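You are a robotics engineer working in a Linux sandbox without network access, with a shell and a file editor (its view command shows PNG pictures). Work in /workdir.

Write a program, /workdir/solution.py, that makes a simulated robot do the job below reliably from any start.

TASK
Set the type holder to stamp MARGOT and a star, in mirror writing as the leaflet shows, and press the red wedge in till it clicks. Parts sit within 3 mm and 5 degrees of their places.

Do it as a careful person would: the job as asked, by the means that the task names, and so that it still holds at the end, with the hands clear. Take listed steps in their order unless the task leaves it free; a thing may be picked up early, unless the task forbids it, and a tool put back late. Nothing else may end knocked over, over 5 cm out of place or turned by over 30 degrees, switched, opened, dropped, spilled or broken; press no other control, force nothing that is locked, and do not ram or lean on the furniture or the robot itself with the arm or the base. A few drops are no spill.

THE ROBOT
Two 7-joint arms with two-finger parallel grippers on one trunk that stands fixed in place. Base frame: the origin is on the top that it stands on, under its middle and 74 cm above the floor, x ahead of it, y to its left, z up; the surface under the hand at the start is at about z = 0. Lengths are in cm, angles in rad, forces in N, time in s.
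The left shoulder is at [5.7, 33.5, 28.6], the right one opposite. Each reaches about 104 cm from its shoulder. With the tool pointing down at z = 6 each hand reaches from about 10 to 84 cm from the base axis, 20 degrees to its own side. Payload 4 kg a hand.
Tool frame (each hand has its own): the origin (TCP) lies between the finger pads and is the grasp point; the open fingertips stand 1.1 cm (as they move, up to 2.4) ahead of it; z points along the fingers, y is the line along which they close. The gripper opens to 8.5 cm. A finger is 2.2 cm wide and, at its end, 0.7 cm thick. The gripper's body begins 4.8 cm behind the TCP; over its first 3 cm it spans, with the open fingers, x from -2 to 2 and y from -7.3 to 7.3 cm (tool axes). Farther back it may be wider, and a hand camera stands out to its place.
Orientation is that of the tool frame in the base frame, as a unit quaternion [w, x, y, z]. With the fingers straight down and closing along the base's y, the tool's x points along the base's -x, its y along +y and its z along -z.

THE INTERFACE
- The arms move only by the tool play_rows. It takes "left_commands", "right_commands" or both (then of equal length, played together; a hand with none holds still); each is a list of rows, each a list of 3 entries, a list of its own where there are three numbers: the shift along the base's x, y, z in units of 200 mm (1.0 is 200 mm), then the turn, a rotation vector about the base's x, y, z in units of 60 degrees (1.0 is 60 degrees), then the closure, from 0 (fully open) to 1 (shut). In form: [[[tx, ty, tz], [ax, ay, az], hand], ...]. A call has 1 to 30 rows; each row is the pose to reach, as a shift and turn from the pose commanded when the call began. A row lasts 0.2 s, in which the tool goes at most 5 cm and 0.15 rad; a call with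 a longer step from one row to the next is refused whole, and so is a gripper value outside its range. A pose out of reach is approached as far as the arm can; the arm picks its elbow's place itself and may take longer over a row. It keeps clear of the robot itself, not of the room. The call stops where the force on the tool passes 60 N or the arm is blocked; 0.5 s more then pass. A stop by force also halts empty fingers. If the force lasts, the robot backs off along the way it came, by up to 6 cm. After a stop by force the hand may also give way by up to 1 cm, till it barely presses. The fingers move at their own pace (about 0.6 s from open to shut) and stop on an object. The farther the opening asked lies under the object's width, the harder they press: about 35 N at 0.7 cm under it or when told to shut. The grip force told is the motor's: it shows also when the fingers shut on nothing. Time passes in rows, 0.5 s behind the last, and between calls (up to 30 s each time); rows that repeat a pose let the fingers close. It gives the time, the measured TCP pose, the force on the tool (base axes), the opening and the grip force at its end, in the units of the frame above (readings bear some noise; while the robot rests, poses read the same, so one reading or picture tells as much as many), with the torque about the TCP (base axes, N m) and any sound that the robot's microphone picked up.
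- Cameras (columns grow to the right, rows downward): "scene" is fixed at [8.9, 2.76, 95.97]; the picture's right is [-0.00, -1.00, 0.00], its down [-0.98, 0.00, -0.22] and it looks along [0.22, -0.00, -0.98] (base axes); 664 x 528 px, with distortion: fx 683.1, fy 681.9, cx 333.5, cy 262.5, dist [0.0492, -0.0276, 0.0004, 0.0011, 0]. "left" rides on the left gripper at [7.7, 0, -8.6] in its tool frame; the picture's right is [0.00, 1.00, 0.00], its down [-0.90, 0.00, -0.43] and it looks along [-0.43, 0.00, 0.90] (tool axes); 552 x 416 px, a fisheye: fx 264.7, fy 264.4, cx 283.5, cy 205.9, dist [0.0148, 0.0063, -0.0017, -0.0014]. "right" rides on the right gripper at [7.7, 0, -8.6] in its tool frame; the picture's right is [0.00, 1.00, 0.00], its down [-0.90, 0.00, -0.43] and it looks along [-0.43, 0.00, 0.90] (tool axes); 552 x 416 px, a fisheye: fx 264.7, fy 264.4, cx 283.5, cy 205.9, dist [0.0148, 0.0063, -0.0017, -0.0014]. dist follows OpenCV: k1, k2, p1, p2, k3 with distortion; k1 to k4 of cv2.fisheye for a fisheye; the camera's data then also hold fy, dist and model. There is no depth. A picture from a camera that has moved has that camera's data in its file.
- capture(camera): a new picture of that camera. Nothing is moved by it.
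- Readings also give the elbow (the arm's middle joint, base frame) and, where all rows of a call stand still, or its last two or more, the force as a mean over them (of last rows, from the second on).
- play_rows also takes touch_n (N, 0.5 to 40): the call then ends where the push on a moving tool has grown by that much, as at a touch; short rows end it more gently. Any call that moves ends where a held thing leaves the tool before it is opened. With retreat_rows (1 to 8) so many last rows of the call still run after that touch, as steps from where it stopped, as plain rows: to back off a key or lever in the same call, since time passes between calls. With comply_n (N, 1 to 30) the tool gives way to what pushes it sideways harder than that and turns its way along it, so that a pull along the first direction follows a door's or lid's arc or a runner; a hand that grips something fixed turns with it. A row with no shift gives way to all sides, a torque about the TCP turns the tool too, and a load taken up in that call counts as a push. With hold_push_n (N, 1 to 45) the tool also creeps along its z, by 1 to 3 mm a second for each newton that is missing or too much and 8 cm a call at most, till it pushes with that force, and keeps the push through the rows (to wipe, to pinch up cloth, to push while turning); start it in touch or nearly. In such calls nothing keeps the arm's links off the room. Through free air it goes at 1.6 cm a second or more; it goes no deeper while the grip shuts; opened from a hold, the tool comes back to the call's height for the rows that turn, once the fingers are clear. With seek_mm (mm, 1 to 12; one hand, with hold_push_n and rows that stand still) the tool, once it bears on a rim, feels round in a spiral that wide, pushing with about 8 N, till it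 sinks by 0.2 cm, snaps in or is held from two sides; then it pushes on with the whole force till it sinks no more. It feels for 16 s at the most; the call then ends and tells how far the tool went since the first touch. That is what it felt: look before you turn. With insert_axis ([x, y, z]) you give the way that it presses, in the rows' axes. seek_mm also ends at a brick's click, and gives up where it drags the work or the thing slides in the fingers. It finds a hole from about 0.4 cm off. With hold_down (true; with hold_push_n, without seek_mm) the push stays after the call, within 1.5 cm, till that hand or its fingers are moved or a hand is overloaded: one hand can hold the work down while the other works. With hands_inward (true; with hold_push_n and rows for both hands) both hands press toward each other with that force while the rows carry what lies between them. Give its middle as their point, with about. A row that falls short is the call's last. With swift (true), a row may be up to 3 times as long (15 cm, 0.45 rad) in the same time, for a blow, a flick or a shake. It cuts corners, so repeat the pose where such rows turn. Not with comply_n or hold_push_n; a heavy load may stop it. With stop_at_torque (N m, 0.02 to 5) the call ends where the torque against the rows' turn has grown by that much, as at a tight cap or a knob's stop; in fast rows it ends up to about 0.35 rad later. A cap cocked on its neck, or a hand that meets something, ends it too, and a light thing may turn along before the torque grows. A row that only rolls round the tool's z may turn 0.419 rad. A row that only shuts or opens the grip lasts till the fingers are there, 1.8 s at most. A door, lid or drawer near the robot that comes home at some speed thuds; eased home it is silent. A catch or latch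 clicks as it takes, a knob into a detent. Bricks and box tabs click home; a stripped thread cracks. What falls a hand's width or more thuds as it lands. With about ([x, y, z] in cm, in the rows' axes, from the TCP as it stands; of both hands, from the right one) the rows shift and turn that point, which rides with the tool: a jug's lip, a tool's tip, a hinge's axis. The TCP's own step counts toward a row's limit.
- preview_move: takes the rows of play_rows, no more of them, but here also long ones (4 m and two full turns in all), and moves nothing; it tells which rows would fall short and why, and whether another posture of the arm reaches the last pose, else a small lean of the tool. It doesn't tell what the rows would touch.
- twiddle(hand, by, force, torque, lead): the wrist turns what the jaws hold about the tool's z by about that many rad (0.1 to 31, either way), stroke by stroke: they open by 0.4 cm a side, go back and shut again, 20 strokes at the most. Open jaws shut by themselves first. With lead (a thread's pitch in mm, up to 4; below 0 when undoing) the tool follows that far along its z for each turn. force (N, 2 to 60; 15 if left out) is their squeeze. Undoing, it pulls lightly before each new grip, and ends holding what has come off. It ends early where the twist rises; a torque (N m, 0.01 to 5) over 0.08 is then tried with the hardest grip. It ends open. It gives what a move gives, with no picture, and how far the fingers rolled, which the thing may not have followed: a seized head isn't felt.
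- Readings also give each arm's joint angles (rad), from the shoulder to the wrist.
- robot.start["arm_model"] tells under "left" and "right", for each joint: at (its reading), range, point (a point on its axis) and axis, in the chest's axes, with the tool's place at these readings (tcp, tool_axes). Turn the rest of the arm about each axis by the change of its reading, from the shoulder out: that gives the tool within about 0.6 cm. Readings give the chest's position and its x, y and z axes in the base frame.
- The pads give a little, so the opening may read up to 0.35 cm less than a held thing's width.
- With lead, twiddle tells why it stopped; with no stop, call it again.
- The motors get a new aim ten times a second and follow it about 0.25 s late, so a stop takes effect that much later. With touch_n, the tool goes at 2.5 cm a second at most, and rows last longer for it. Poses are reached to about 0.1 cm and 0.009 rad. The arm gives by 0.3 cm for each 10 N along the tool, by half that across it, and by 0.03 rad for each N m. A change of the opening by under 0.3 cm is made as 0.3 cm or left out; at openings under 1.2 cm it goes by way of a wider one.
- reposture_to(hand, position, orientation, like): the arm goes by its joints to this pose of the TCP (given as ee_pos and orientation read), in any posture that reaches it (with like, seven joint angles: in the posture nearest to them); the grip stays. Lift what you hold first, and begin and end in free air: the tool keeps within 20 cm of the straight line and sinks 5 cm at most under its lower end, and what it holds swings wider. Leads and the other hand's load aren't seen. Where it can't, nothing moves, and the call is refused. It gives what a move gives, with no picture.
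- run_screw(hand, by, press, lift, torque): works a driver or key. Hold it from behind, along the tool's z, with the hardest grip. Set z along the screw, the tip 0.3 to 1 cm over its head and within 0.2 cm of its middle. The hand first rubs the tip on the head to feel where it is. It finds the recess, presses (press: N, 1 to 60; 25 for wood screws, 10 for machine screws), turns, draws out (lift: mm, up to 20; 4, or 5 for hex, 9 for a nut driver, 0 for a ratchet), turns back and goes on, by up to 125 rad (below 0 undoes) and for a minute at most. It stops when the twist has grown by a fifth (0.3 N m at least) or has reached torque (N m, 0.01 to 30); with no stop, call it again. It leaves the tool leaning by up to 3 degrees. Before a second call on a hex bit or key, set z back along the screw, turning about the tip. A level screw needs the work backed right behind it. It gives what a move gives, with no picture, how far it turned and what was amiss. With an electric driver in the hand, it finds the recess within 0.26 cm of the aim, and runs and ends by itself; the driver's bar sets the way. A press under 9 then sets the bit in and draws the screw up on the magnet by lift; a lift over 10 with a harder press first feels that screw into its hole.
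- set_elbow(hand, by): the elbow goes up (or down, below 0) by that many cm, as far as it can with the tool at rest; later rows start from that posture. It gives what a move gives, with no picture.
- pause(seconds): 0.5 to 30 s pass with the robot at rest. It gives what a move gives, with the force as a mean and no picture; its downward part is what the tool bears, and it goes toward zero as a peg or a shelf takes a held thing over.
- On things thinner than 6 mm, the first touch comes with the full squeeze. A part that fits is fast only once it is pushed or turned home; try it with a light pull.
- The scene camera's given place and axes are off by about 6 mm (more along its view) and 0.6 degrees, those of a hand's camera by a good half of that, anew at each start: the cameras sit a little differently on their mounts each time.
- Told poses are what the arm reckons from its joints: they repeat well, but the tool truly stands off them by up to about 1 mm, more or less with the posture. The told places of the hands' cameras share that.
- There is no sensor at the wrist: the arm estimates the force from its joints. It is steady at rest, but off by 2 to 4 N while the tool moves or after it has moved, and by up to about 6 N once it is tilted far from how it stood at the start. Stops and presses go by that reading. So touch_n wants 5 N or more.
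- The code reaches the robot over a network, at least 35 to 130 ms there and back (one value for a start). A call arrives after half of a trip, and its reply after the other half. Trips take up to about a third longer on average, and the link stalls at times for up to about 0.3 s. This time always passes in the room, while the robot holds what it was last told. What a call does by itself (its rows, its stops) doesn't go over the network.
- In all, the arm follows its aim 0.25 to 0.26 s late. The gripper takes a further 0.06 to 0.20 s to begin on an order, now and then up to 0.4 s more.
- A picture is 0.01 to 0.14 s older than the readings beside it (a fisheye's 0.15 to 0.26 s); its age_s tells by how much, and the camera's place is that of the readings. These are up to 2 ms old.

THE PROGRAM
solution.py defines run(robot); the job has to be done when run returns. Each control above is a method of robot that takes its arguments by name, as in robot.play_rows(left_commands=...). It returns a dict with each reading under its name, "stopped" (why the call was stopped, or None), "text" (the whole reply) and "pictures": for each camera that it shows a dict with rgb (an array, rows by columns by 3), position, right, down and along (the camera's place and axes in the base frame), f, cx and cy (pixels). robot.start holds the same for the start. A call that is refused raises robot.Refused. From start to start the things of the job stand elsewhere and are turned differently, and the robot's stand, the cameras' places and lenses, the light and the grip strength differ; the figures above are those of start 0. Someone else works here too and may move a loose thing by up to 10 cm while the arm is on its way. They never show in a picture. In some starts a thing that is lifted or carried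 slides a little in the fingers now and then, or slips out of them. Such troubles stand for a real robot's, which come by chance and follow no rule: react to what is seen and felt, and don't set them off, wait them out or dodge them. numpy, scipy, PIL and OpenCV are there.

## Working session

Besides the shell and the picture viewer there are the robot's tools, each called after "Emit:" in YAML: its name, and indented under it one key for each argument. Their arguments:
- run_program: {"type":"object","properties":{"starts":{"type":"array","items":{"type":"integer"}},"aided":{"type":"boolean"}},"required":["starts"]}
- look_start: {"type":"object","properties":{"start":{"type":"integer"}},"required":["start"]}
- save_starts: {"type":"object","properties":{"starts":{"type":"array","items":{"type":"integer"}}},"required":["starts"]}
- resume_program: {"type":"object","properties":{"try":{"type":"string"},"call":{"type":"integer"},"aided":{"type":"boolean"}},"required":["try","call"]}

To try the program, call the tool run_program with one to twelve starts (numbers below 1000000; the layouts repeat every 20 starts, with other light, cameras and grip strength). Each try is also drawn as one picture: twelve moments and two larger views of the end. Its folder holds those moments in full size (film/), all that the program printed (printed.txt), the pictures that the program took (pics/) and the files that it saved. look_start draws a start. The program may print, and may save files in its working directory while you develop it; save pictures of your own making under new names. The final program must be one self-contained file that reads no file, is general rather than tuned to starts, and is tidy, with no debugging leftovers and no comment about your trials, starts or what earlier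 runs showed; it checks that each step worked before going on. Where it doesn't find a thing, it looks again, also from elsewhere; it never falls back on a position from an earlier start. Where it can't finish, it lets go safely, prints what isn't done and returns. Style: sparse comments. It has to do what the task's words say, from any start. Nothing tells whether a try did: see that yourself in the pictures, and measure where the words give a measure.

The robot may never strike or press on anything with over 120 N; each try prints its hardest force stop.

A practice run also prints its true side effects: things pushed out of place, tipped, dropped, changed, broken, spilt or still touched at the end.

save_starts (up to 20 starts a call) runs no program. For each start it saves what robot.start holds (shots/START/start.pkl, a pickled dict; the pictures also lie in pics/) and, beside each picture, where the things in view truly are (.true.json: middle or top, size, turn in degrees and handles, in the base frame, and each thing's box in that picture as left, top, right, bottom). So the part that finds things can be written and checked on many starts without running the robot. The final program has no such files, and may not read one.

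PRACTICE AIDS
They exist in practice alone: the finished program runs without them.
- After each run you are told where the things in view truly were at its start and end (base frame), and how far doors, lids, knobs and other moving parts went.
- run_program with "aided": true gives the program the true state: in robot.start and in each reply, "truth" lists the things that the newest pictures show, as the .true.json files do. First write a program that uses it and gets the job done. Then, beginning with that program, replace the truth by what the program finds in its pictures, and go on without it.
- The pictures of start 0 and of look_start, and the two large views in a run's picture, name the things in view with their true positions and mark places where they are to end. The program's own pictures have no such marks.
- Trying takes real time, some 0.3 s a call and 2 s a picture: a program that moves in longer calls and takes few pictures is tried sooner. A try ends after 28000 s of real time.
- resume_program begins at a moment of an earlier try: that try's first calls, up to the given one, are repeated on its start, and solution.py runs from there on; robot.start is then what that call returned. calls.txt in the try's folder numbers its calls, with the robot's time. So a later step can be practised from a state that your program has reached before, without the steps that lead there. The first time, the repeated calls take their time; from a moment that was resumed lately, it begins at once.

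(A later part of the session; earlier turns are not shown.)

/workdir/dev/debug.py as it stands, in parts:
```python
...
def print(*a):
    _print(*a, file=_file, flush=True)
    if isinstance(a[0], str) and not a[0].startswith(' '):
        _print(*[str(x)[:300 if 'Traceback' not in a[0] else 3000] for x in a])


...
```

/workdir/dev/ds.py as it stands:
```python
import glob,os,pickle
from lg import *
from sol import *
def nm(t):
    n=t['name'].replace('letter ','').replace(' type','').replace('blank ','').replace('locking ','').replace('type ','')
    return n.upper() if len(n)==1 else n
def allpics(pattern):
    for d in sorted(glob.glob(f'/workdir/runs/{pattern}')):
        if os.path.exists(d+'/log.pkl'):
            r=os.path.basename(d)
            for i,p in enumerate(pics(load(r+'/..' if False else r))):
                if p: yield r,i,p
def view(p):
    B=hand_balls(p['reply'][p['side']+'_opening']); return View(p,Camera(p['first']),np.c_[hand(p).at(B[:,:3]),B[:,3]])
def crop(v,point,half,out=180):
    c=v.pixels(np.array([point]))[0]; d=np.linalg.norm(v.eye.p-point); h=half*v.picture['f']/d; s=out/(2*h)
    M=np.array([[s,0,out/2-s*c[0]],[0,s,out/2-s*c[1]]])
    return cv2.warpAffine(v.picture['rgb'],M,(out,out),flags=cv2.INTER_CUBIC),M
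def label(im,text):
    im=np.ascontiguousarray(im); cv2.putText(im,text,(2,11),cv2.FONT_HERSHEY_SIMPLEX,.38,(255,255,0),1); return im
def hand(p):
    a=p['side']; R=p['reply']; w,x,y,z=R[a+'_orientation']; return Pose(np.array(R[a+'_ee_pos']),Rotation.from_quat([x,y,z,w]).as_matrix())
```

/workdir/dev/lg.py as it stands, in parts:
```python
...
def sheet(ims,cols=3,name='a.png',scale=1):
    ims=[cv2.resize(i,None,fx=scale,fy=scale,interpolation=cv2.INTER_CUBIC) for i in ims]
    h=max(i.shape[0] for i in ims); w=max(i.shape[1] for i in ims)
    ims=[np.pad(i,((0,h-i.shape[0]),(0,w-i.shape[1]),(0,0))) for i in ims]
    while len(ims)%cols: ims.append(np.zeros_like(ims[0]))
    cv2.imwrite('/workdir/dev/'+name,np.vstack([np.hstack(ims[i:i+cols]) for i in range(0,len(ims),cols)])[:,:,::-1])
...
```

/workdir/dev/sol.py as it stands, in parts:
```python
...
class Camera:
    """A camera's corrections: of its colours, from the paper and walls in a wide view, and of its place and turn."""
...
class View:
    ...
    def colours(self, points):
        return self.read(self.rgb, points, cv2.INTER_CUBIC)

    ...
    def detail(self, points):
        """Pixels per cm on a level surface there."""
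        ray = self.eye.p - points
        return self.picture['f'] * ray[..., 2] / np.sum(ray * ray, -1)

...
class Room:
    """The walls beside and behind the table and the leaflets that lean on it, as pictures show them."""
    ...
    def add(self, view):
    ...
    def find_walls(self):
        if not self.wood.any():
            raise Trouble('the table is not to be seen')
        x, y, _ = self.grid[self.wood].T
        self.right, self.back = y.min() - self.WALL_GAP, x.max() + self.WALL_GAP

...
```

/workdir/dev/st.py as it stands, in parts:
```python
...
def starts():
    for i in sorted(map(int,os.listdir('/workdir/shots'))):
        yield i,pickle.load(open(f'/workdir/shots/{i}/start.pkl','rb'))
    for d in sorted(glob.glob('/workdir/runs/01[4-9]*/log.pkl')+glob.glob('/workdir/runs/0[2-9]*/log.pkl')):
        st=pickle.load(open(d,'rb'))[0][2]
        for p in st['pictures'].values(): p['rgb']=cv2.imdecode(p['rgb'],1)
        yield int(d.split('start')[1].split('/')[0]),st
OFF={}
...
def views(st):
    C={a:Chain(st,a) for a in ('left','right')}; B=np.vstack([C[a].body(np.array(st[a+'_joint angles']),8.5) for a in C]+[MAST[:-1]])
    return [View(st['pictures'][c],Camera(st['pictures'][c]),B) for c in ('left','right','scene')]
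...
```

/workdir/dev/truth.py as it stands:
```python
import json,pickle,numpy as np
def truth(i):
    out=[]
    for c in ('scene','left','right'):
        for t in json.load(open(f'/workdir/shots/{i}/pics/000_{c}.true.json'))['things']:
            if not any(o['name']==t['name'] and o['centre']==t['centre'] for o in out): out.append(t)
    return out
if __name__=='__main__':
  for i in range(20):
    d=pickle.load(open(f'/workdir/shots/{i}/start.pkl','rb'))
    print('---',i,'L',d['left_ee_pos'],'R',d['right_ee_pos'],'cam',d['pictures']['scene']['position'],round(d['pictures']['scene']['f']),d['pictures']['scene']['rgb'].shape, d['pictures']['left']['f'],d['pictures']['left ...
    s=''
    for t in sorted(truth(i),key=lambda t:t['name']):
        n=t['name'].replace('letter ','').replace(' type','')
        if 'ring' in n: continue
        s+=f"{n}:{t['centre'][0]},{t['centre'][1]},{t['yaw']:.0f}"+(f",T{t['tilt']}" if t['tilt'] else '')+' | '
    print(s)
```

Emit:
run_program:
  starts: [160,161,162,163,165,167,168,172]
  aided: true

```text
start 160: the program ran to its end; ended at 580 s after 365 calls; force stops 0; side effects: none; picture: runs/021_start160/film.png
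truly, at the start (base frame, cm): type holder middle [35.7, 6.5, 1.0], turned -92.0 degrees; blank spacer middle [47.5, 7.2, 1.1], turned 35.0 degrees; star type middle [29.0, 6.4, 1.3], turned 105.0 degrees; letter t type middle [33.4, 32.3, 1.3], turned 26.0 degrees; letter o type middle [31.9, -11.0, 1.3], turned 98.0 degrees; letter g type middle [23.1, -1.0, 1.3], turned 24.0 degrees; letter r type middle [41.6, 15.0, 1.3], turned 49.0 degrees; letter a type middle [16.0, -0.5, 1.3], turned 78.0 degrees; letter m type middle [44.6, 2.0, 1.3], turned -56.0 degrees; blank spacer middle [41.0, 6.5, 1.1], turned -163.0 degrees; locking wedge middle [28.0, -26.5, 0.7], turned -51.0 degrees; letter l type middle [43.0, -15.5, 1.3], turned -90.0 degrees; name stamp leaflet middle [60.4, 0.5, 13.3], turned -90.0 degrees; letter k type middle [26.0, 26.5, 1.3], turned -90.0 degrees; brown leather ring middle [43.0, 47.9, 0.5], turned -90.0 degrees; cream leather ring middle [35.5, 47.9, 0.5], turned -90.0 degrees
truly, at the end (base frame, cm): type holder middle [35.6, 6.6, 1.0], turned -92.0 degrees; blank spacer middle [35.7, 9.3, 1.9], turned 88.0 degrees; star type middle [35.6, 7.6, 2.1], turned -92.0 degrees; letter t type middle [35.6, 5.8, 2.1], turned -92.0 degrees; letter o type middle [35.5, 4.1, 2.1], turned 88.0 degrees; letter g type middle [35.5, 2.2, 2.1], turned -92.0 degrees; letter r type middle [35.4, 0.5, 2.1], turned -92.0 degrees; letter a type middle [35.4, -1.3, 2.1], turned -92.0 degrees; letter m type middle [35.3, -3.4, 2.1], turned -92.0 degrees; blank spacer middle [35.2, -5.1, 1.9], turned 88.0 degrees; locking wedge middle [35.2, -6.6, 1.9], turned 89.0 degrees; letter k type middle [26.0, 26.5, 1.3], turned -90.0 degrees; brown leather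 ring middle [28.0, 47.9, 0.5], turned -90.0 degrees
DROP spacer tilted at [37.3  7.5  9.6]
spacer: the part has slipped
star: the jaws found 1.41 cm instead of 2.20
star: there is no room for the grasp
DROP star over holder [3.6 0.2 8.9] at [35.9  6.3  8.8]
star: the part has slipped
DROP R over holder [10.5 -0.   8.9] at [35.3 -0.5  8.9]
R: the part has slipped
DROP M over holder [13.9  0.   8.9] at [35.2 -3.9  8.9]
M: the part has slipped
wedge: the jaws found 1.98 cm instead of 2.80
wedge: the jaws found 1.98 cm instead of 2.80
The row is set and the wedge has clicked.
clock 580 calls 365 pics 65 real 925

start 161: the program ran to its end; ended at 494 s after 272 calls; force stops 0; side effects: none; picture: runs/021_start161/film.png
truly, at the start (base frame, cm): type holder middle [32.9, -1.4, 1.0], turned 82.0 degrees; blank spacer middle [47.3, 15.2, 1.1], turned -74.0 degrees; star type middle [46.8, -24.5, 1.3], turned -160.0 degrees; letter t type middle [41.4, -3.9, 1.3], turned -78.0 degrees; letter o type middle [24.9, 7.2, 1.3], turned -33.0 degrees; letter g type middle [38.3, 25.8, 1.3], turned 21.0 degrees; letter r type middle [37.9, 32.7, 1.3], turned 160.0 degrees; letter a type middle [20.4, 8.9, 1.3], turned 27.0 degrees; letter m type middle [18.5, 18.8, 1.3], turned 30.0 degrees; blank spacer middle [39.0, -29.7, 1.1], turned 56.0 degrees; locking wedge middle [18.7, -14.6, 0.7], turned 121.0 degrees; letter k type middle [26.0, 26.5, 1.3], turned -90.0 degrees; letter l type middle [43.0, -15.5, 1.3], turned -90.0 degrees; brown leather ring middle [43.0, 47.9, 0.5], turned -90.0 degrees; name stamp leaflet middle [60.4, 0.5, 13.3], turned -90.0 degrees; cream leather ring middle [35.5, 47.9, 0.5], turned -90.0 degrees
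truly, at the end (base frame, cm): type holder middle [32.9, -1.4, 1.0], turned 82.0 degrees; blank spacer middle [32.5, -4.2, 1.9], turned -98.0 degrees; star type middle [32.8, -2.5, 2.1], turned 82.0 degrees; letter t type middle [33.0, -0.7, 2.1], turned 82.0 degrees; letter o type middle [33.3, 1.0, 2.1], turned -98.0 degrees; letter g type middle [33.6, 2.9, 2.1], turned 82.0 degrees; letter r type middle [33.7, 4.6, 2.1], turned 82.0 degrees; letter a type middle [34.0, 6.3, 2.1], turned 82.0 degrees; letter m type middle [34.3, 8.4, 2.1], turned 82.0 degrees; blank spacer middle [34.5, 10.1, 1.9], turned 82.0 degrees; locking wedge middle [34.7, 11.6, 1.9], turned 82.0 degrees; letter k type middle [26.0, 26.5, 1.3], turned -90.0 degrees; brown leather ring middle [28.0, 47.9, 0.5], turned -90.0 degrees
DROP T over holder [6.  0.5 8.9] at [32.8  1.2  8.9]
T: the part has slipped
wedge: there is no room for the grasp
The row is set and the wedge has clicked.
clock 494 calls 272 pics 55 real 784

start 162: the program ran to its end; ended at 593 s after 368 calls; force stops 0; side effects: none; picture: runs/021_start162/film.png
truly, at the start (base frame, cm): type holder middle [35.0, 5.8, 1.0], turned -90.0 degrees; blank spacer middle [36.4, 31.5, 1.1], turned 104.0 degrees; star type middle [23.4, -17.9, 1.3], turned 55.0 degrees; letter t type middle [26.9, -9.2, 1.3], turned -95.0 degrees; letter o type middle [29.5, 5.8, 1.3], turned -34.0 degrees; letter g type middle [26.3, 14.7, 1.3], turned -52.0 degrees; letter r type middle [42.8, 2.9, 1.3], turned -147.0 degrees; letter a type middle [20.9, -3.1, 1.3], turned -142.0 degrees; letter m type middle [42.1, 15.9, 1.3], turned -151.0 degrees; blank spacer middle [25.2, -28.8, 1.1], turned 75.0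 degrees; locking wedge middle [26.3, -2.6, 0.7], turned 86.0 degrees; name stamp leaflet middle [59.4, -1.4, 13.3], turned -89.0 degrees; letter l type middle [43.0, -15.5, 1.3], turned -90.0 degrees; letter k type middle [26.0, 26.5, 1.3], turned -90.0 degrees; brown leather ring middle [43.0, 47.9, 0.5], turned -90.0 degrees; cream leather ring middle [35.5, 47.9, 0.5], turned -90.0 degrees
truly, at the end (base frame, cm): type holder middle [35.1, 5.7, 1.0], turned -90.0 degrees; blank spacer middle [35.1, 8.5, 1.9], turned 90.0 degrees; star type middle [35.0, 6.8, 2.1], turned -90.0 degrees; letter t type middle [35.1, 5.0, 2.1], turned -91.0 degrees; letter o type middle [35.0, 3.2, 2.1], turned -91.0 degrees; letter g type middle [35.0, 1.4, 2.1], turned -91.0 degrees; letter r type middle [35.0, -0.3, 2.1], turned -91.0 degrees; letter a type middle [35.0, -2.1, 2.1], turned -91.0 degrees; letter m type middle [35.0, -4.2, 2.1], turned -91.0 degrees; blank spacer middle [35.0, -5.9, 1.9], turned 89.0 degrees; locking wedge middle [35.0, -7.4, 1.9], turned -90.0 degrees; letter k type middle [26.0, 26.5, 1.3], turned -90.0 degrees
DROP spacer over holder [ 3.2 -0.1  8.9] at [34.9  5.9  8.9]
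spacer: the part has slipped
DROP R over holder [10.5  1.6  8.9] at [36.7 -1.4  8.9]
R: the part has slipped
DROP A over holder [12.1  0.1  8.9] at [35.1 -3.1  8.8]
A: the part has slipped
DROP M over holder [13.  -0.1  8.9] at [35.1 -3.8  8.9]
M: the part has slipped
DROP wedge tilted at [ 27.1 -10.5  10.3]
wedge: the part has slipped
The row is set and the wedge has clicked.
clock 593 calls 368 pics 66 real 942

start 163: the simulator could not run this start; take another

start 165: the program ran to its end; ended at 1807 s after 828 calls; force stops 34, the hardest at 85 N; side effects: pressed on wallx- with the arm or base; picture: runs/021_start165/film.png
truly, at the start (base frame, cm): type holder middle [30.0, -4.2, 1.0], turned -90.0 degrees; blank spacer middle [38.8, -6.8, 1.1], turned -145.0 degrees; star type middle [30.8, -36.3, 1.3], turned 77.0 degrees; letter t type middle [19.2, 0.1, 1.3], turned 119.0 degrees; letter o type middle [24.0, -1.1, 1.3], turned -113.0 degrees; letter g type middle [17.7, -7.0, 1.3], turned 157.0 degrees; letter r type middle [38.8, 5.6, 1.3], turned 72.0 degrees; letter a type middle [13.2, -24.5, 1.3], turned 12.0 degrees; letter m type middle [29.7, 21.3, 1.3], turned -107.0 degrees; blank spacer middle [6.2, -14.4, 1.1], turned 140.0 degrees; locking wedge middle [35.5, -17.8, 0.7], turned 8.0 degrees; letter l type middle [38.0, -25.5, 1.3], turned -90.0 degrees; name stamp leaflet middle [55.5, -5.9, 13.3], turned -88.0 degrees; letter k type middle [21.0, 16.5, 1.3], turned -90.0 degrees; brown leather ring middle [38.0, 37.9, 0.5], turned -90.0 degrees; cream leather ring middle [30.5, 37.9, 0.5], turned -90.0 degrees
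truly, at the end (base frame, cm): type holder middle [30.0, -4.2, 1.0], turned -90.0 degrees; blank spacer middle [30.0, -1.4, 1.9], turned -90.0 degrees; star type middle [30.0, -3.1, 2.1], turned -90.0 degrees; letter t type middle [30.0, -5.0, 2.1], turned -90.0 degrees; letter o type middle [30.1, -6.7, 2.1], turned -90.0 degrees; letter g type middle [30.1, -8.6, 2.1], turned -90.0 degrees; letter r type middle [30.1, -10.3, 2.1], turned -90.0 degrees; letter a type middle [30.1, -12.0, 2.1], turned -90.0 degrees; letter m type middle [30.1, -14.1, 2.1], turned -90.0 degrees; blank spacer middle [30.1, -15.9, 1.9], turned 90.0 degrees; locking wedge middle [30.7, -17.9, 2.7], turned -20.0 degrees; cream leather ring middle [30.5, 37.9, 0.5], turned -90.0 degrees; brown leather ring middle [23.0, 37.9, 0.5], turned -90.0 degrees; black leather ring middle [30.5, 44.7, 0.5], turned -90.0 degrees; brown leather ring middle [23.0, 44.7, 0.5], turned -90.0 degrees; brown leather ring middle [38.0, 37.9, 0.5], turned -90.0 degrees
R: stopped in row 3 (right hand): the held thing left the tool; the commanded pose is now the measured one
DROP A over holder [12.2  0.1  8.9] at [ 30.1 -13.1   9. ]
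A: the part has slipped
DROP wedge over holder [14.7  0.7  8.9] at [ 30.7 -15.6   8.9]
wedge: the part has slipped
wedge: the wedge is not to be found
wedge: the wedge is not to be found
wedge: the wedge is not to be found
wedge: the wedge is not to be found
wedge: the wedge is not to be found
wedge: the wedge is not to be found
Not set: wedge (the wedge could not be set).
clock 1807 calls 828 pics 206 real 2486

start 167: the program ran to its end; ended at 469 s after 303 calls; force stops 0; side effects: none; picture: runs/021_start167/film.png
truly, at the start (base frame, cm): type holder middle [35.2, -1.8, 1.0], turned -151.0 degrees; blank spacer middle [41.1, 19.1, 1.1], turned 105.0 degrees; star type middle [34.3, -16.1, 1.3], turned -121.0 degrees; letter t type middle [22.6, 20.2, 1.3], turned -31.0 degrees; letter o type middle [16.5, 5.4, 1.3], turned 161.0 degrees; letter g type middle [35.1, 17.5, 1.3], turned -83.0 degrees; letter r type middle [28.0, 17.9, 1.3], turned -148.0 degrees; letter a type middle [23.0, -20.2, 1.3], turned 102.0 degrees; letter m type middle [47.0, 16.9, 1.3], turned 155.0 degrees; blank spacer middle [39.3, -24.9, 1.1], turned -58.0 degrees; locking wedge middle [36.4, -31.5, 0.7], turned 138.0 degrees; letter l type middle [43.0, -15.5, 1.3], turned -90.0 degrees; name stamp leaflet middle [61.2, -1.0, 13.3], turned -91.0 degrees; letter k type middle [26.0, 26.5, 1.3], turned -90.0 degrees; brown leather ring middle [43.0, 47.9, 0.5], turned -90.0 degrees; cream leather ring middle [35.5, 47.9, 0.5], turned -90.0 degrees
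truly, at the end (base frame, cm): type holder middle [35.2, -1.8, 1.0], turned -150.0 degrees; blank spacer middle [37.6, -0.4, 1.9], turned 29.0 degrees; star type middle [36.1, -1.3, 2.1], turned -151.0 degrees; letter t type middle [34.6, -2.2, 2.1], turned -151.0 degrees; letter o type middle [33.0, -3.1, 2.1], turned -151.0 degrees; letter g type middle [31.4, -4.0, 2.1], turned -151.0 degrees; letter r type middle [29.9, -4.8, 2.1], turned -151.0 degrees; letter a type middle [28.4, -5.7, 2.1], turned -151.0 degrees; letter m type middle [26.6, -6.7, 2.1], turned -151.0 degrees; blank spacer middle [25.0, -7.6, 1.9], turned -151.0 degrees; locking wedge middle [23.8, -8.3, 1.9], turned 30.0 degrees; letter k type middle [26.0, 26.5, 1.3], turned -90.0 degrees; brown leather ring middle [28.0, 47.9, 0.5], turned -90.0 degrees
DROP spacer over holder [1.9 0.  8.9] at [36.5 -1.2  8.9]
spacer: the part has slipped
DROP A over holder [12.1 -1.7  8.9] at [26.8 -4.7  8.9]
A: the part has slipped
wedge: the part has slipped
The row is set and the wedge has clicked.
clock 469 calls 303 pics 54 real 727

start 168: the program ran to its end; ended at 532 s after 287 calls; force stops 0; side effects: none; picture: runs/021_start168/film.png
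truly, at the start (base frame, cm): type holder middle [27.5, 4.7, 1.0], turned -106.0 degrees; blank spacer middle [13.3, 2.6, 1.1], turned 60.0 degrees; star type middle [10.8, -5.1, 1.3], turned -71.0 degrees; letter t type middle [16.8, -12.6, 1.3], turned 24.0 degrees; letter o type middle [26.6, -13.1, 1.3], turned -176.0 degrees; letter g type middle [33.1, 28.8, 1.3], turned 84.0 degrees; letter r type middle [38.0, -3.4, 1.3], turned 27.0 degrees; letter a type middle [23.4, -27.4, 1.3], turned 126.0 degrees; letter m type middle [37.8, 18.6, 1.3], turned 80.0 degrees; blank spacer middle [22.9, -35.1, 1.1], turned 91.0 degrees; locking wedge middle [10.3, -23.9, 0.7], turned -123.0 degrees; name stamp leaflet middle [51.1, -6.7, 13.3], turned -89.0 degrees; letter l type middle [33.0, -20.5, 1.3], turned -90.0 degrees; letter k type middle [16.0, 21.5, 1.3], turned -90.0 degrees; brown leather ring middle [33.0, 42.9, 0.5], turned -90.0 degrees; cream leather ring middle [25.5, 42.9, 0.5], turned -90.0 degrees
truly, at the end (base frame, cm): type holder middle [27.5, 4.7, 1.0], turned -106.0 degrees; blank spacer middle [28.2, 7.4, 1.9], turned 74.0 degrees; star type middle [27.7, 5.7, 2.1], turned -106.0 degrees; letter t type middle [27.3, 4.0, 2.1], turned -106.0 degrees; letter o type middle [26.8, 2.3, 2.1], turned -106.0 degrees; letter g type middle [26.3, 0.5, 2.1], turned -106.0 degrees; letter r type middle [25.8, -1.2, 2.1], turned -106.0 degrees; letter a type middle [25.4, -2.8, 2.1], turned -106.0 degrees; letter m type middle [24.8, -4.9, 2.1], turned -106.0 degrees; blank spacer middle [24.3, -6.6, 1.9], turned 74.0 degrees; locking wedge middle [23.9, -8.0, 1.9], turned 74.0 degrees; cream leather ring middle [25.5, 42.9, 0.5], turned -90.0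 degrees; brown leather ring middle [33.0, 42.9, 0.5], turned -90.0 degrees; brown leather ring middle [18.0, 42.9, 0.5], turned -90.0 degrees
star: the jaws found 1.40 cm instead of 2.20
DROP T over holder [ 5.3 -0.   8.9] at [26.8  2.7  8.9]
T: the part has slipped
T: there is no room for the grasp
The row is set and the wedge has clicked.
clock 532 calls 287 pics 53 real 782

start 172: the program ran to its end; ended at 495 s after 284 calls; force stops 0; side effects: none; picture: runs/021_start172/film.png
truly, at the start (base frame, cm): type holder middle [28.3, -0.6, 1.0], turned 172.0 degrees; blank spacer middle [47.8, 1.1, 1.1], turned 149.0 degrees; star type middle [37.6, 6.5, 1.3], turned 162.0 degrees; letter t type middle [23.2, 9.1, 1.3], turned 62.0 degrees; letter o type middle [35.1, -9.7, 1.3], turned -86.0 degrees; letter g type middle [44.3, 30.1, 1.3], turned -2.0 degrees; letter r type middle [33.5, -15.4, 1.3], turned -119.0 degrees; letter a type middle [16.4, -18.2, 1.3], turned 90.0 degrees; letter m type middle [34.1, 16.8, 1.3], turned 171.0 degrees; blank spacer middle [35.8, -21.8, 1.1], turned 40.0 degrees; locking wedge middle [46.8, -6.5, 0.7], turned -87.0 degrees; letter l type middle [43.0, -15.5, 1.3], turned -90.0 degrees; name stamp leaflet middle [60.8, -1.1, 13.3], turned -90.0 degrees; letter k type middle [26.0, 26.5, 1.3], turned -90.0 degrees; brown leather ring middle [43.0, 47.9, 0.5], turned -90.0 degrees; cream leather ring middle [35.5, 47.9, 0.5], turned -90.0 degrees
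truly, at the end (base frame, cm): type holder middle [28.3, -0.6, 1.0], turned 172.0 degrees; blank spacer middle [31.0, -0.9, 1.9], turned 172.0 degrees; star type middle [29.4, -0.8, 2.1], turned 172.0 degrees; letter t type middle [27.6, -0.5, 2.1], turned 172.0 degrees; letter o type middle [25.8, -0.3, 2.1], turned -8.0 degrees; letter g type middle [23.9, 0.1, 2.1], turned 172.0 degrees; letter r type middle [22.3, 0.3, 2.1], turned 172.0 degrees; letter a type middle [20.5, 0.5, 2.1], turned 172.0 degrees; letter m type middle [18.5, 0.8, 2.1], turned 172.0 degrees; blank spacer middle [16.7, 1.0, 1.9], turned 172.0 degrees; locking wedge middle [15.3, 1.2, 1.9], turned 172.0 degrees; letter k type middle [26.0, 26.5, 1.3], turned -90.0 degrees; brown leather ring middle [28.0, 47.9, 0.5], turned -90.0 degrees
DROP A tilted at [ 16.8 -18.   10.7]
A: the part has slipped
DROP spacer over holder [13.   0.   8.9] at [18.8  0.9  8.9]
spacer: the part has slipped
The row is set and the wedge has clicked.
clock 495 calls 284 pics 51 real 760
```

```bash
cd /workdir/runs; grep -n -m1 -B3 -A45 "DROP wedge" 021_start165/trace.txt | cut -c1-250; grep "stop=[^N]" 021_start165/trace.txt | cut -c1-260 | sed -n '1,14p'
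```

```text
144-  524s [299-304] p52 lower_into left [ 30.06 -17.51   4.52] (0.06 0.04) -> 1.10  
145-  526s [304-306] p52 press left [ 30.06 -17.51   4.52] -> False  
146-  528s [309-309] p53 track_holder . 3.50 -> True  holder err [-0.01 -0.02] 0.4 
147:DROP wedge over holder [14.7  0.7  8.9] at [ 30.7 -15.6   8.9]
148-  532s [309-312] p53 measure_held left . wedge [ 0.1  -0.    2.62] !! the part has slipped
149-wedge: the part has slipped
150-  534s [314-314] p53 choose wedge@[22.99 37.67  1.1 ]/100 r5.78 9 -> (left [23.59 37.78  3.14] [ 0.   -0.61  2.04] .)  
151-  538s [315-316] p54 inspect left wedge@[22.99 37.67  1.1 ]/100 r5.78 -> False  truth brown leather ring d[-0.01 -0.23  0.6 ] yaw -90.0 tilt 0 
152-  540s [316-318] p55 look_from [22.99 37.67  1.1 ] 27 -> left  
153-  542s [318-320] p56 look_from [24.64 28.82  1.1 ] 32 -> left  
154-  542s [320-320] p56 pick_off_holder wedge [22.99 37.67  1.1 ] -> None  
155-  545s [320-321] p56 park left -> None  
156-  549s [320-323] p57 look_from [ 11 -46] 34 -> right  
157-      [324] reposture_to right stop=None heard=None at [38.19, -0.65, 22.94] F [1.5, 0.5, 0.3] open 3.45 
158-      [325] reposture_to right stop=None heard=None at [11.04, 18.29, 25.39] F [1.4, 0.6, 0.8] open 3.45 
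159-  559s [323-327] p58 look_from [11 26] 34 -> right  
160-  562s [327-329] p59 look_from [42 26] 34 -> right  
161-      [333] play_rows right stop=stopped in row 3 (right hand): the arm was blocked (forearm on something outside); the commanded pose is now the measured one heard=None at [48.22, -49.16, 26.06] F [1.0, 0.7, 1.9] open 3.45 
162-      [336] play_rows right stop=stopped in row 3 (right hand): the arm was blocked (hand on something outside); the commanded pose is now the measured one heard=None at [35.96, -49.52, 25.56] F [1.9, 1.0, 1.4] open 3.45 
163-      [337] play_rows right stop=stopped in row 2 (right hand): the arm was blocked (forearm on something outside); the commanded pose is now the measured one heard=None at [36.2, -49.26, 25.5] F [0.5, 0.0, 1.0] open 3.45 
164-  594s [329-340] p60 look_from [ 42 -46] 34 -> right  
165-  597s [340-342] p61 look_from [ 11 -28] 34 -> right  
166-      [343] reposture_to right stop=None heard=None at [36.63, -18.09, 42.21] F [0.3, 0.0, 1.1] open 3.45 
167-      [344] reposture_to right stop=None heard=None at [18.72, 10.06, 25.41] F [0.5, 0.2, -0.1] open 3.45 
168-  610s [342-346] p62 look_from [11 10] 34 -> right  
169-  613s [346-348] p63 look_from [ 11 -10] 34 -> right  
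170-      [349] reposture_to right stop=None heard=None at [33.7, -27.97, 25.41] F [0.0, 1.5, 0.7] open 3.45 
171-  620s [348-351] p64 look_from [ 26 -28] 34 -> right  
172-  624s [351-353] p65 look_from [26 26] 34 -> right  
173-      [354] play_rows right stop=stopped in row 18 (right hand): the force on the tool passed its limit at 60 N (the readings are from after the stop); the commanded pose is now the measured one heard=None at [31.5, -49.45, 25.43] F [0.1, 2.5, 1.
174-  643s [353-360] p66 look_from [ 26 -46] 34 -> right  
175-      [361] reposture_to right stop=None heard=None at [49.67, -27.95, 25.43] F [0.8, -0.8, 0.2] open 3.45 
176-  649s [360-363] p67 look_from [ 42 -28] 34 -> right  
177-  660s [363-366] p68 look_from [42 10] 34 -> right  
178-  660s [366-366] p68 look_from [11 26] 25 -> None  
179-  664s [366-368] p69 look_from [42 26] 25 -> right  
180-      [369] reposture_to right stop=None heard=None at [30.03, -24.89, 34.13] F [0.6, 1.5, 0.5] open 3.45 
181-      [370] reposture_to right stop=stopped (right hand): the force on the tool passed its limit at 60 N (the readings are from after the stop); the commanded pose is now the measured one heard=None at [21.22, -49.78, 21.01] F [0.0, 4.1, 0.6] ope
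182-      [371] play_rows right stop=stopped in row 3 (right hand): the force on the tool passed its limit at 60 N (the readings are from after the stop); the commanded pose is now the measured one heard=None at [20.0, -49.87, 19.67] F [0.1, 0.2, 1.1
183-      [372] play_rows right stop=stopped in row 3 (right hand): the force on the tool passed its limit at 60 N (the readings are from after the stop); the commanded pose is now the measured one heard=None at [18.58, -50.01, 18.24] F [0.2, 0.7, 0.
184-  684s [368-375] p70 look_from [ 11 -46] 25 -> right  
185-  696s [375-378] p71 look_from [26 26] 25 -> right  
186-      [379] reposture_to right stop=None heard=None at [33.68, -23.08, 33.69] F [1.6, 0.3, -0.1] open 3.45 
187-      [380] reposture_to right stop=stopped (right hand): the arm was blocked (upper arm on something outside); the commanded pose is now the measured one heard=None at [47.48, -49.16, 18.13] F [0.4, 0.1, 0.5] open 3.45 
188-      [383] play_rows right stop=stopped in row 23 (right hand): the arm was blocked (upper arm on something outside); the commanded pose is now the measured one heard=None at [44.3, -38.83, 15.52] F [0.4, 0.6, 0.4] open 3.45 
189-      [384] play_rows right stop=stopped in row 2 (right hand): the arm was blocked (upper arm on something outside); the commanded pose is now the measured one heard=None at [45.45, -39.73, 16.07] F [0.5, 1.2, 0.8] open 3.45 
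190-      [385] play_rows right stop=stopped in row 2 (right hand): the arm was blocked (upper arm on something outside); the commanded pose is now the measured one heard=None at [46.53, -40.48, 16.6] F [0.3, 0.9, 0.2] open 3.45 
191-  724s [378-388] p72 look_from [ 42 -46] 25 -> right  
192-  735s [388-391] p73 look_from [11 10] 25 -> right  
      [103] play_rows right stop=stopped in row 3 (right hand): the held thing left the tool; the commanded pose is now the measured one heard=None at [38.92, 6.11, 8.09] F [0.6, 0.6, 0.9] open 1.13 
      [333] play_rows right stop=stopped in row 3 (right hand): the arm was blocked (forearm on something outside); the commanded pose is now the measured one heard=None at [48.22, -49.16, 26.06] F [1.0, 0.7, 1.9] open 3.45 
      [336] play_rows right stop=stopped in row 3 (right hand): the arm was blocked (hand on something outside); the commanded pose is now the measured one heard=None at [35.96, -49.52, 25.56] F [1.9, 1.0, 1.4] open 3.45 
      [337] play_rows right stop=stopped in row 2 (right hand): the arm was blocked (forearm on something outside); the commanded pose is now the measured one heard=None at [36.2, -49.26, 25.5] F [0.5, 0.0, 1.0] open 3.45 
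      [354] play_rows right stop=stopped in row 18 (right hand): the force on the tool passed its limit at 60 N (the readings are from after the stop); the commanded pose is now the measured one heard=None at [31.5, -49.45, 25.43] F [0.1, 2.5, 1.1] open 3.45 
      [370] reposture_to right stop=stopped (right hand): the force on the tool passed its limit at 60 N (the readings are from after the stop); the commanded pose is now the measured one heard=None at [21.22, -49.78, 21.01] F [0.0, 4.1, 0.6] open 3.39 
      [371] play_rows right stop=stopped in row 3 (right hand): the force on the tool passed its limit at 60 N (the readings are from after the stop); the commanded pose is now the measured one heard=None at [20.0, -49.87, 19.67] F [0.1, 0.2, 1.1] open 3.45 
      [372] play_rows right stop=stopped in row 3 (right hand): the force on the tool passed its limit at 60 N (the readings are from after the stop); the commanded pose is now the measured one heard=None at [18.58, -50.01, 18.24] F [0.2, 0.7, 0.6] open 3.45 
      [380] reposture_to right stop=stopped (right hand): the arm was blocked (upper arm on something outside); the commanded pose is now the measured one heard=None at [47.48, -49.16, 18.13] F [0.4, 0.1, 0.5] open 3.45 
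      [383] play_rows right stop=stopped in row 23 (right hand): the arm was blocked (upper arm on something outside); the commanded pose is now the measured one heard=None at [44.3, -38.83, 15.52] F [0.4, 0.6, 0.4] open 3.45 
      [384] play_rows right stop=stopped in row 2 (right hand): the arm was blocked (upper arm on something outside); the commanded pose is now the measured one heard=None at [45.45, -39.73, 16.07] F [0.5, 1.2, 0.8] open 3.45 
      [385] play_rows right stop=stopped in row 2 (right hand): the arm was blocked (upper arm on something outside); the commanded pose is now the measured one heard=None at [46.53, -40.48, 16.6] F [0.3, 0.9, 0.2] open 3.45 
      [416] play_rows right stop=stopped in row 2 (right hand): the arm was blocked (forearm on something outside); the commanded pose is now the measured one heard=None at [36.13, -49.51, 25.6] F [1.3, 1.4, 0.6] open 3.45 
      [419] reposture_to right stop=stopped (right hand): the arm was blocked (forearm on something outside); the commanded pose is now the measured one heard=None at [23.61, -42.98, 26.57] F [1.2, -0.4, 0.7] open 3.45 
```

View /workdir/runs/021_start165/film.png

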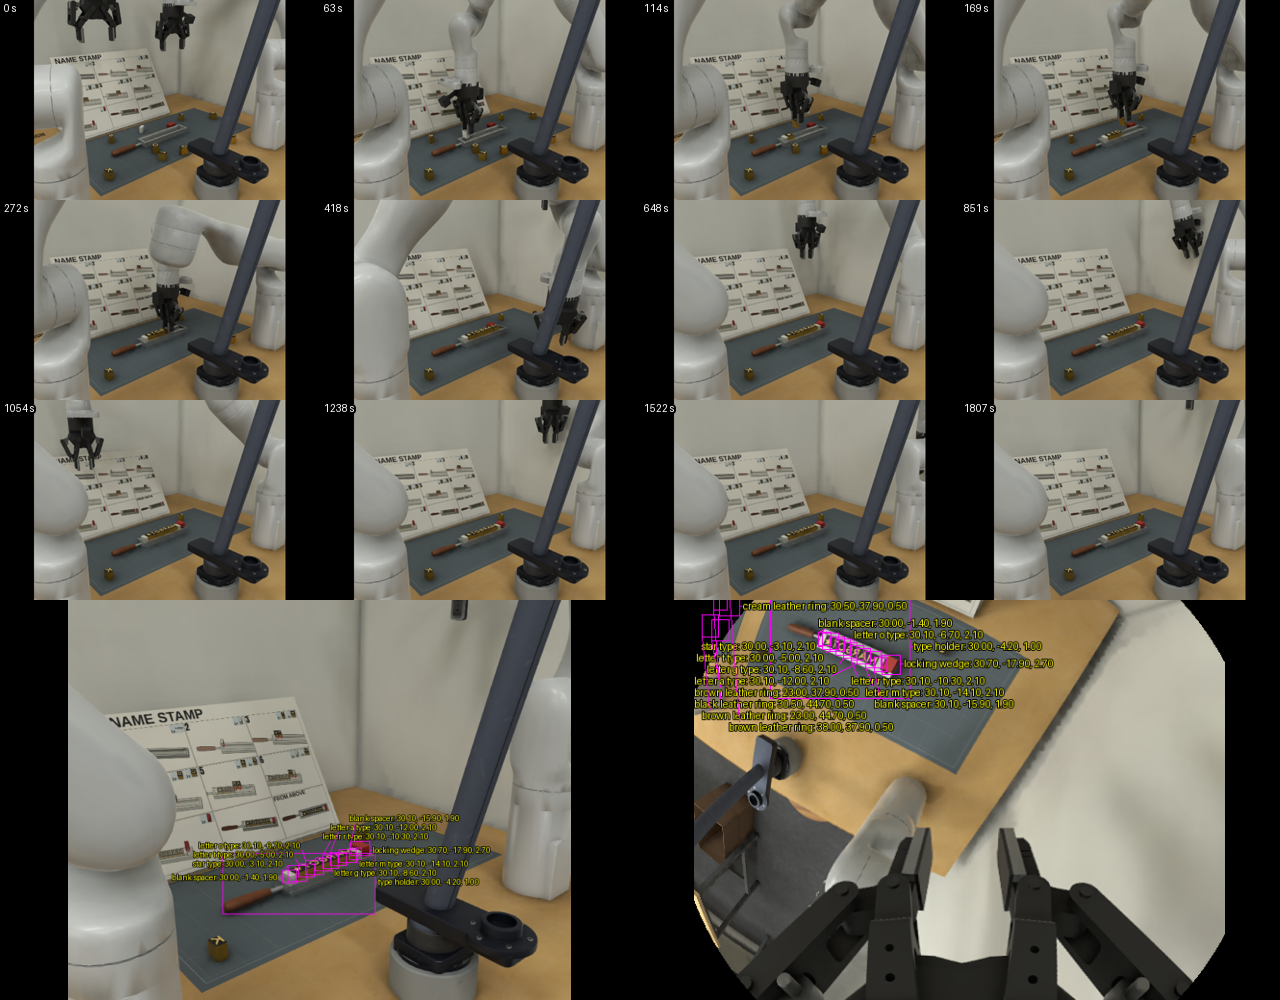

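```bash
cd /workdir/dev; cat lg.py st.py t30.py | head -90
```

```text
import pickle,cv2,numpy as np,sys,glob
def load(run):
    return pickle.load(open(sorted(glob.glob(f'/workdir/runs/{run}*/log.pkl'),key=len)[0],'rb'))
def pics(log):
    out=[None]; last={}; first={a:dict(rgb=cv2.imdecode(p['rgb'],1)) for a,p in log[0][2]['pictures'].items()}
    for n,(name,k,r) in enumerate(log):
        if isinstance(r,dict): last={**last,**{a:b for a,b in r.items() if a.startswith(('left_','right_'))}}
        if name=='capture':
            a=k['camera']; p=dict(r['pictures'][a]); p['rgb']=cv2.imdecode(p['rgb'],1); p['reply']={**last,**r}; p['side']=a; p['n']=n; p['first']=first[a]; out.append(p)
    return out
def sheet(ims,cols=3,name='a.png',scale=1):
    ims=[cv2.resize(i,None,fx=scale,fy=scale,interpolation=cv2.INTER_CUBIC) for i in ims]
    h=max(i.shape[0] for i in ims); w=max(i.shape[1] for i in ims)
    ims=[np.pad(i,((0,h-i.shape[0]),(0,w-i.shape[1]),(0,0))) for i in ims]
    while len(ims)%cols: ims.append(np.zeros_like(ims[0]))
    cv2.imwrite('/workdir/dev/'+name,np.vstack([np.hstack(ims[i:i+cols]) for i in range(0,len(ims),cols)])[:,:,::-1])
def mid(p,w=90,top=40,bot=130):
    x,y=int(p['cx']),int(p['cy']); return p['rgb'][max(y-top,0):y+bot,x-w:x+w]
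if __name__=='__main__':
    P=pics(load(sys.argv[1])); z=sys.argv[2]=='z'
    ks=list(map(int,sys.argv[2+z:]))
    sheet([mid(P[k]) if z else P[k]['rgb'] for k in ks],3,scale=3 if z else 1)
from ds import *
from truth import truth
np.set_printoptions(precision=1,suppress=True,linewidth=200)
def starts():
    for i in sorted(map(int,os.listdir('/workdir/shots'))):
        yield i,pickle.load(open(f'/workdir/shots/{i}/start.pkl','rb'))
    for d in sorted(glob.glob('/workdir/runs/01[4-9]*/log.pkl')+glob.glob('/workdir/runs/0[2-9]*/log.pkl')):
        st=pickle.load(open(d,'rb'))[0][2]
        for p in st['pictures'].values(): p['rgb']=cv2.imdecode(p['rgb'],1)
        yield int(d.split('start')[1].split('/')[0]),st
OFF={}
for i in range(20):
    c=[t for t in truth(i) if nm(t)=='L'][0]['centre']; OFF[i]=np.array([c[0]-43,c[1]+15.5,0])
def views(st):
    C={a:Chain(st,a) for a in ('left','right')}; B=np.vstack([C[a].body(np.array(st[a+'_joint angles']),8.5) for a in C]+[MAST[:-1]])
    return [View(st['pictures'][c],Camera(st['pictures'][c]),B) for c in ('left','right','scene')]
def leaflet(i):
    t=min((t for t in truth(i%20) if 'leaflet' in t['name']),key=lambda t:t['centre'][1]); return flat_pose(*t['centre'][:2],0,np.radians(t['yaw']+90))
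from st import *
rows=[]; ims=[]
for i,st in starts():
    room=Room(); V=views(st)
    for v in V: room.add(v)
    room.find_walls(); room.find_leaflets(); o=OFF[i%20]
    surf=leaflet(i).at([[(-9.6+.5*z,y,z) for y in np.arange(-21,21.1,1)] for z in (0,10,20,26)])
    parts=np.array([u['centre'] for u in truth(i%20) if nm(u) in SIZE])
    e=(i,room.right-o[1]+45.5,room.back-o[0]-77,room.leaflet_gap(surf).max(),room.leaflet_gap(parts).min()); rows.append(e)
    if abs(e[1])>1.6 or e[3]>1.5 or e[4]<0:
        print(np.array(e)); im=np.uint8((room.gaps<0)*90+room.wood*120)[::-1,::-1,None].repeat(3,2).copy(); ims+=[label(im,str(i)),cv2.resize(st['pictures']['scene']['rgb'],(260,200))]
R=np.array(rows); print(np.percentile(R[:,1:],[0,5,25,50,75,95,100],axis=0))
sheet(ims[:30],6)
```

```bash
cd /workdir/dev; python3 t30.py; python3 - <<'E'
from st import *
st=[s for i,s in starts() if i==165][0]
V=views(st); ims=[]
for v in V:
    room=Room(); room.add(v); room.find_walls(); print(room.right, OFF[5][1]-45.5, Camera(v.picture).gains)
    flat=np.uint8(np.clip(v.colours(room.grid),0,255)); flat[room.wood]=flat[room.wood]*[1,.6,1]
    ims+=[cv2.resize(flat[::-1,::-1].copy(),None,fx=1.7,fy=1.7)]
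sheet([v.picture['rgb'] for v in V]+ims,3)
E
```

```text
[10.   0.3  0.2  1.5  2.3]
[13.  -0.2 -1.3  1.6  6.8]
[218.    0.3  -1.3   1.5   7.2]
[230.    0.8   2.2   2.7   4. ]
[233.    0.3   0.7   2.1   7.3]
[247.   -0.2  -1.3   1.9   5.1]
[250.    0.8   1.2   2.2   2.4]
[254.    0.3  -0.8   1.8   4.7]
[270.   -0.2   1.2   1.9   3.9]
[273.    1.3  -1.3   1.6   6. ]
[274.   -0.2  -0.3   1.5   5.1]
[104.   -0.2   0.7   1.6   5.1]
[111.    0.3  -0.3   1.7   6.5]
[114.    0.3  -0.8   1.5   5.3]
[133.   -0.2  -0.3   2.    6.1]
[144.    0.3   0.7   1.8   5.4]
[161.   -1.7  -1.3   1.5   3.8]
[165.   -4.7  -0.8   0.8   7.1]
[172.   -2.2  -0.8   1.5   4.3]
[[-4.7 -1.8 -0.2  1.3]
 [-1.2 -1.3  0.4  3.1]
 [-0.2 -0.8  0.6  3.9]
 [-0.2 -0.8  0.9  4.7]
 [ 0.3 -0.3  1.2  6.4]
 [ 0.8  0.7  1.8  7.2]
 [ 1.3  2.2  2.7  7.8]]
-54.7 -55.5 [1. 1. 1.]
-54.7 -55.5 [1. 1. 1.]
-60.2 -55.5 [1.1 1.  1. ]
```

View /workdir/dev/a.png

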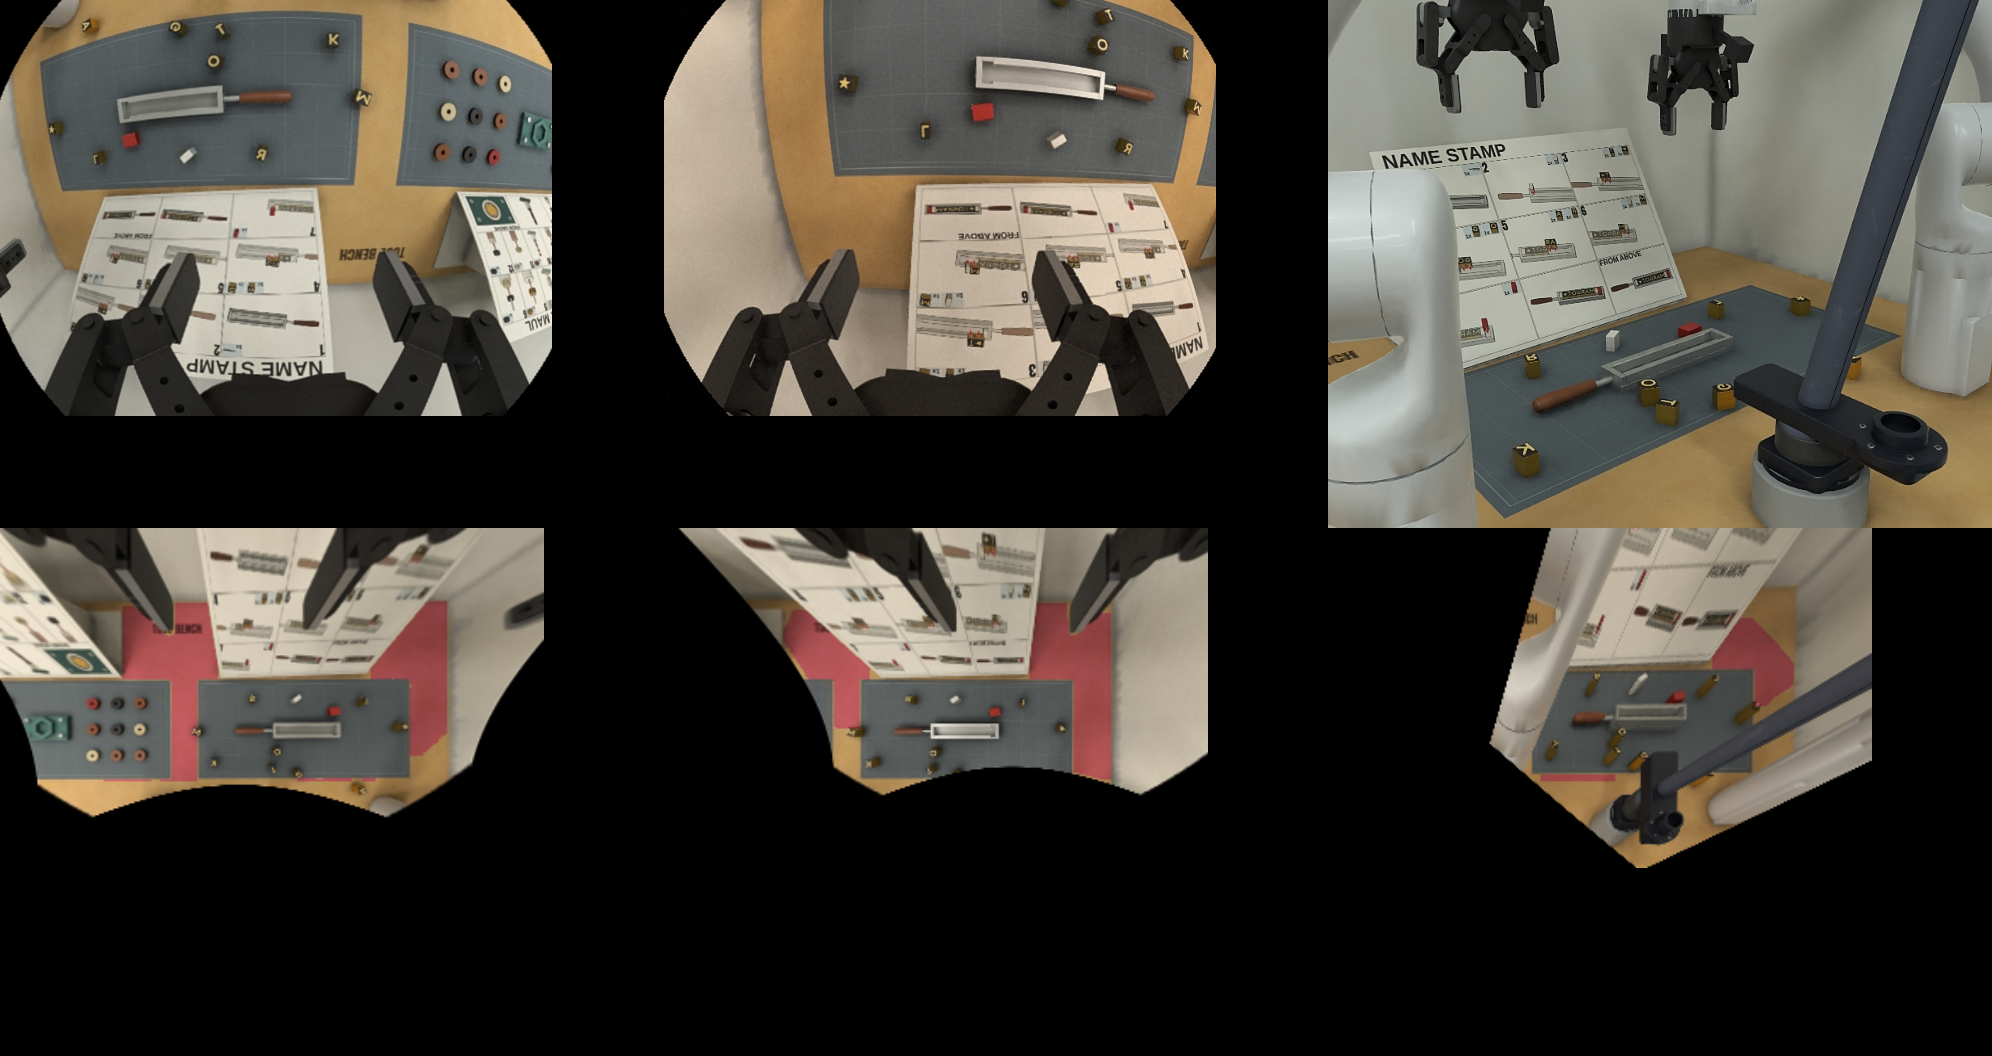

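```bash
cd /workdir/dev; cat > t41.py <<'E'
from st import *
rows=[]
for i,st in starts():
    V=views(st); o=OFF[i%20]; r=[i]
    W=[]
    for v in V:
        room=Room(); room.add(v); W.append((room.wood,v.detail(room.grid)/v.picture['f']))
    for w in (W[0][0]|W[1][0], np.any([w&(d>1/175) for w,d in W],0), np.any([w&(d>1/130) for w,d in W],0), W[1][0], W[0][0]):
        if w.any(): x,y,_=room.grid[w].T; r+=[y.min()-3.2-o[1]+45.5,x.max()+3.2-o[0]-77]
        else: r+=[99,99]
    rows.append(r)
R=np.array(rows); print(len(R)); print(np.percentile(R[:,1:],[0,2,10,50,90,98,100],axis=0))
E
python3 t41.py
```

```text
143
[[-1.2 -1.8 -1.7 -1.8 -1.2 -1.8 -0.7 -2.3 -1.2 -5.8]
 [-0.7 -1.8 -1.2 -1.4 -0.7 -1.8 -0.2 -2.3 -0.7 -2.3]
 [-0.2 -1.3 -0.7 -1.3 -0.2 -1.3 -0.2 -1.8 -0.2 -1.8]
 [ 0.3 -0.8  0.3 -0.8  0.3 -0.8  0.3 -1.3  0.8 -1.3]
 [ 0.8 -0.3  0.8 -0.3  0.8 -0.3  0.8 -0.8 37.4 -0.8]
 [ 1.3 -0.3  0.9  0.7  1.3 -0.3  1.3 -0.3 65.3 -0.3]
 [ 1.3 -0.3  1.3  2.2  1.3 -0.3  1.3 -0.3 65.8 -0.3]]
```

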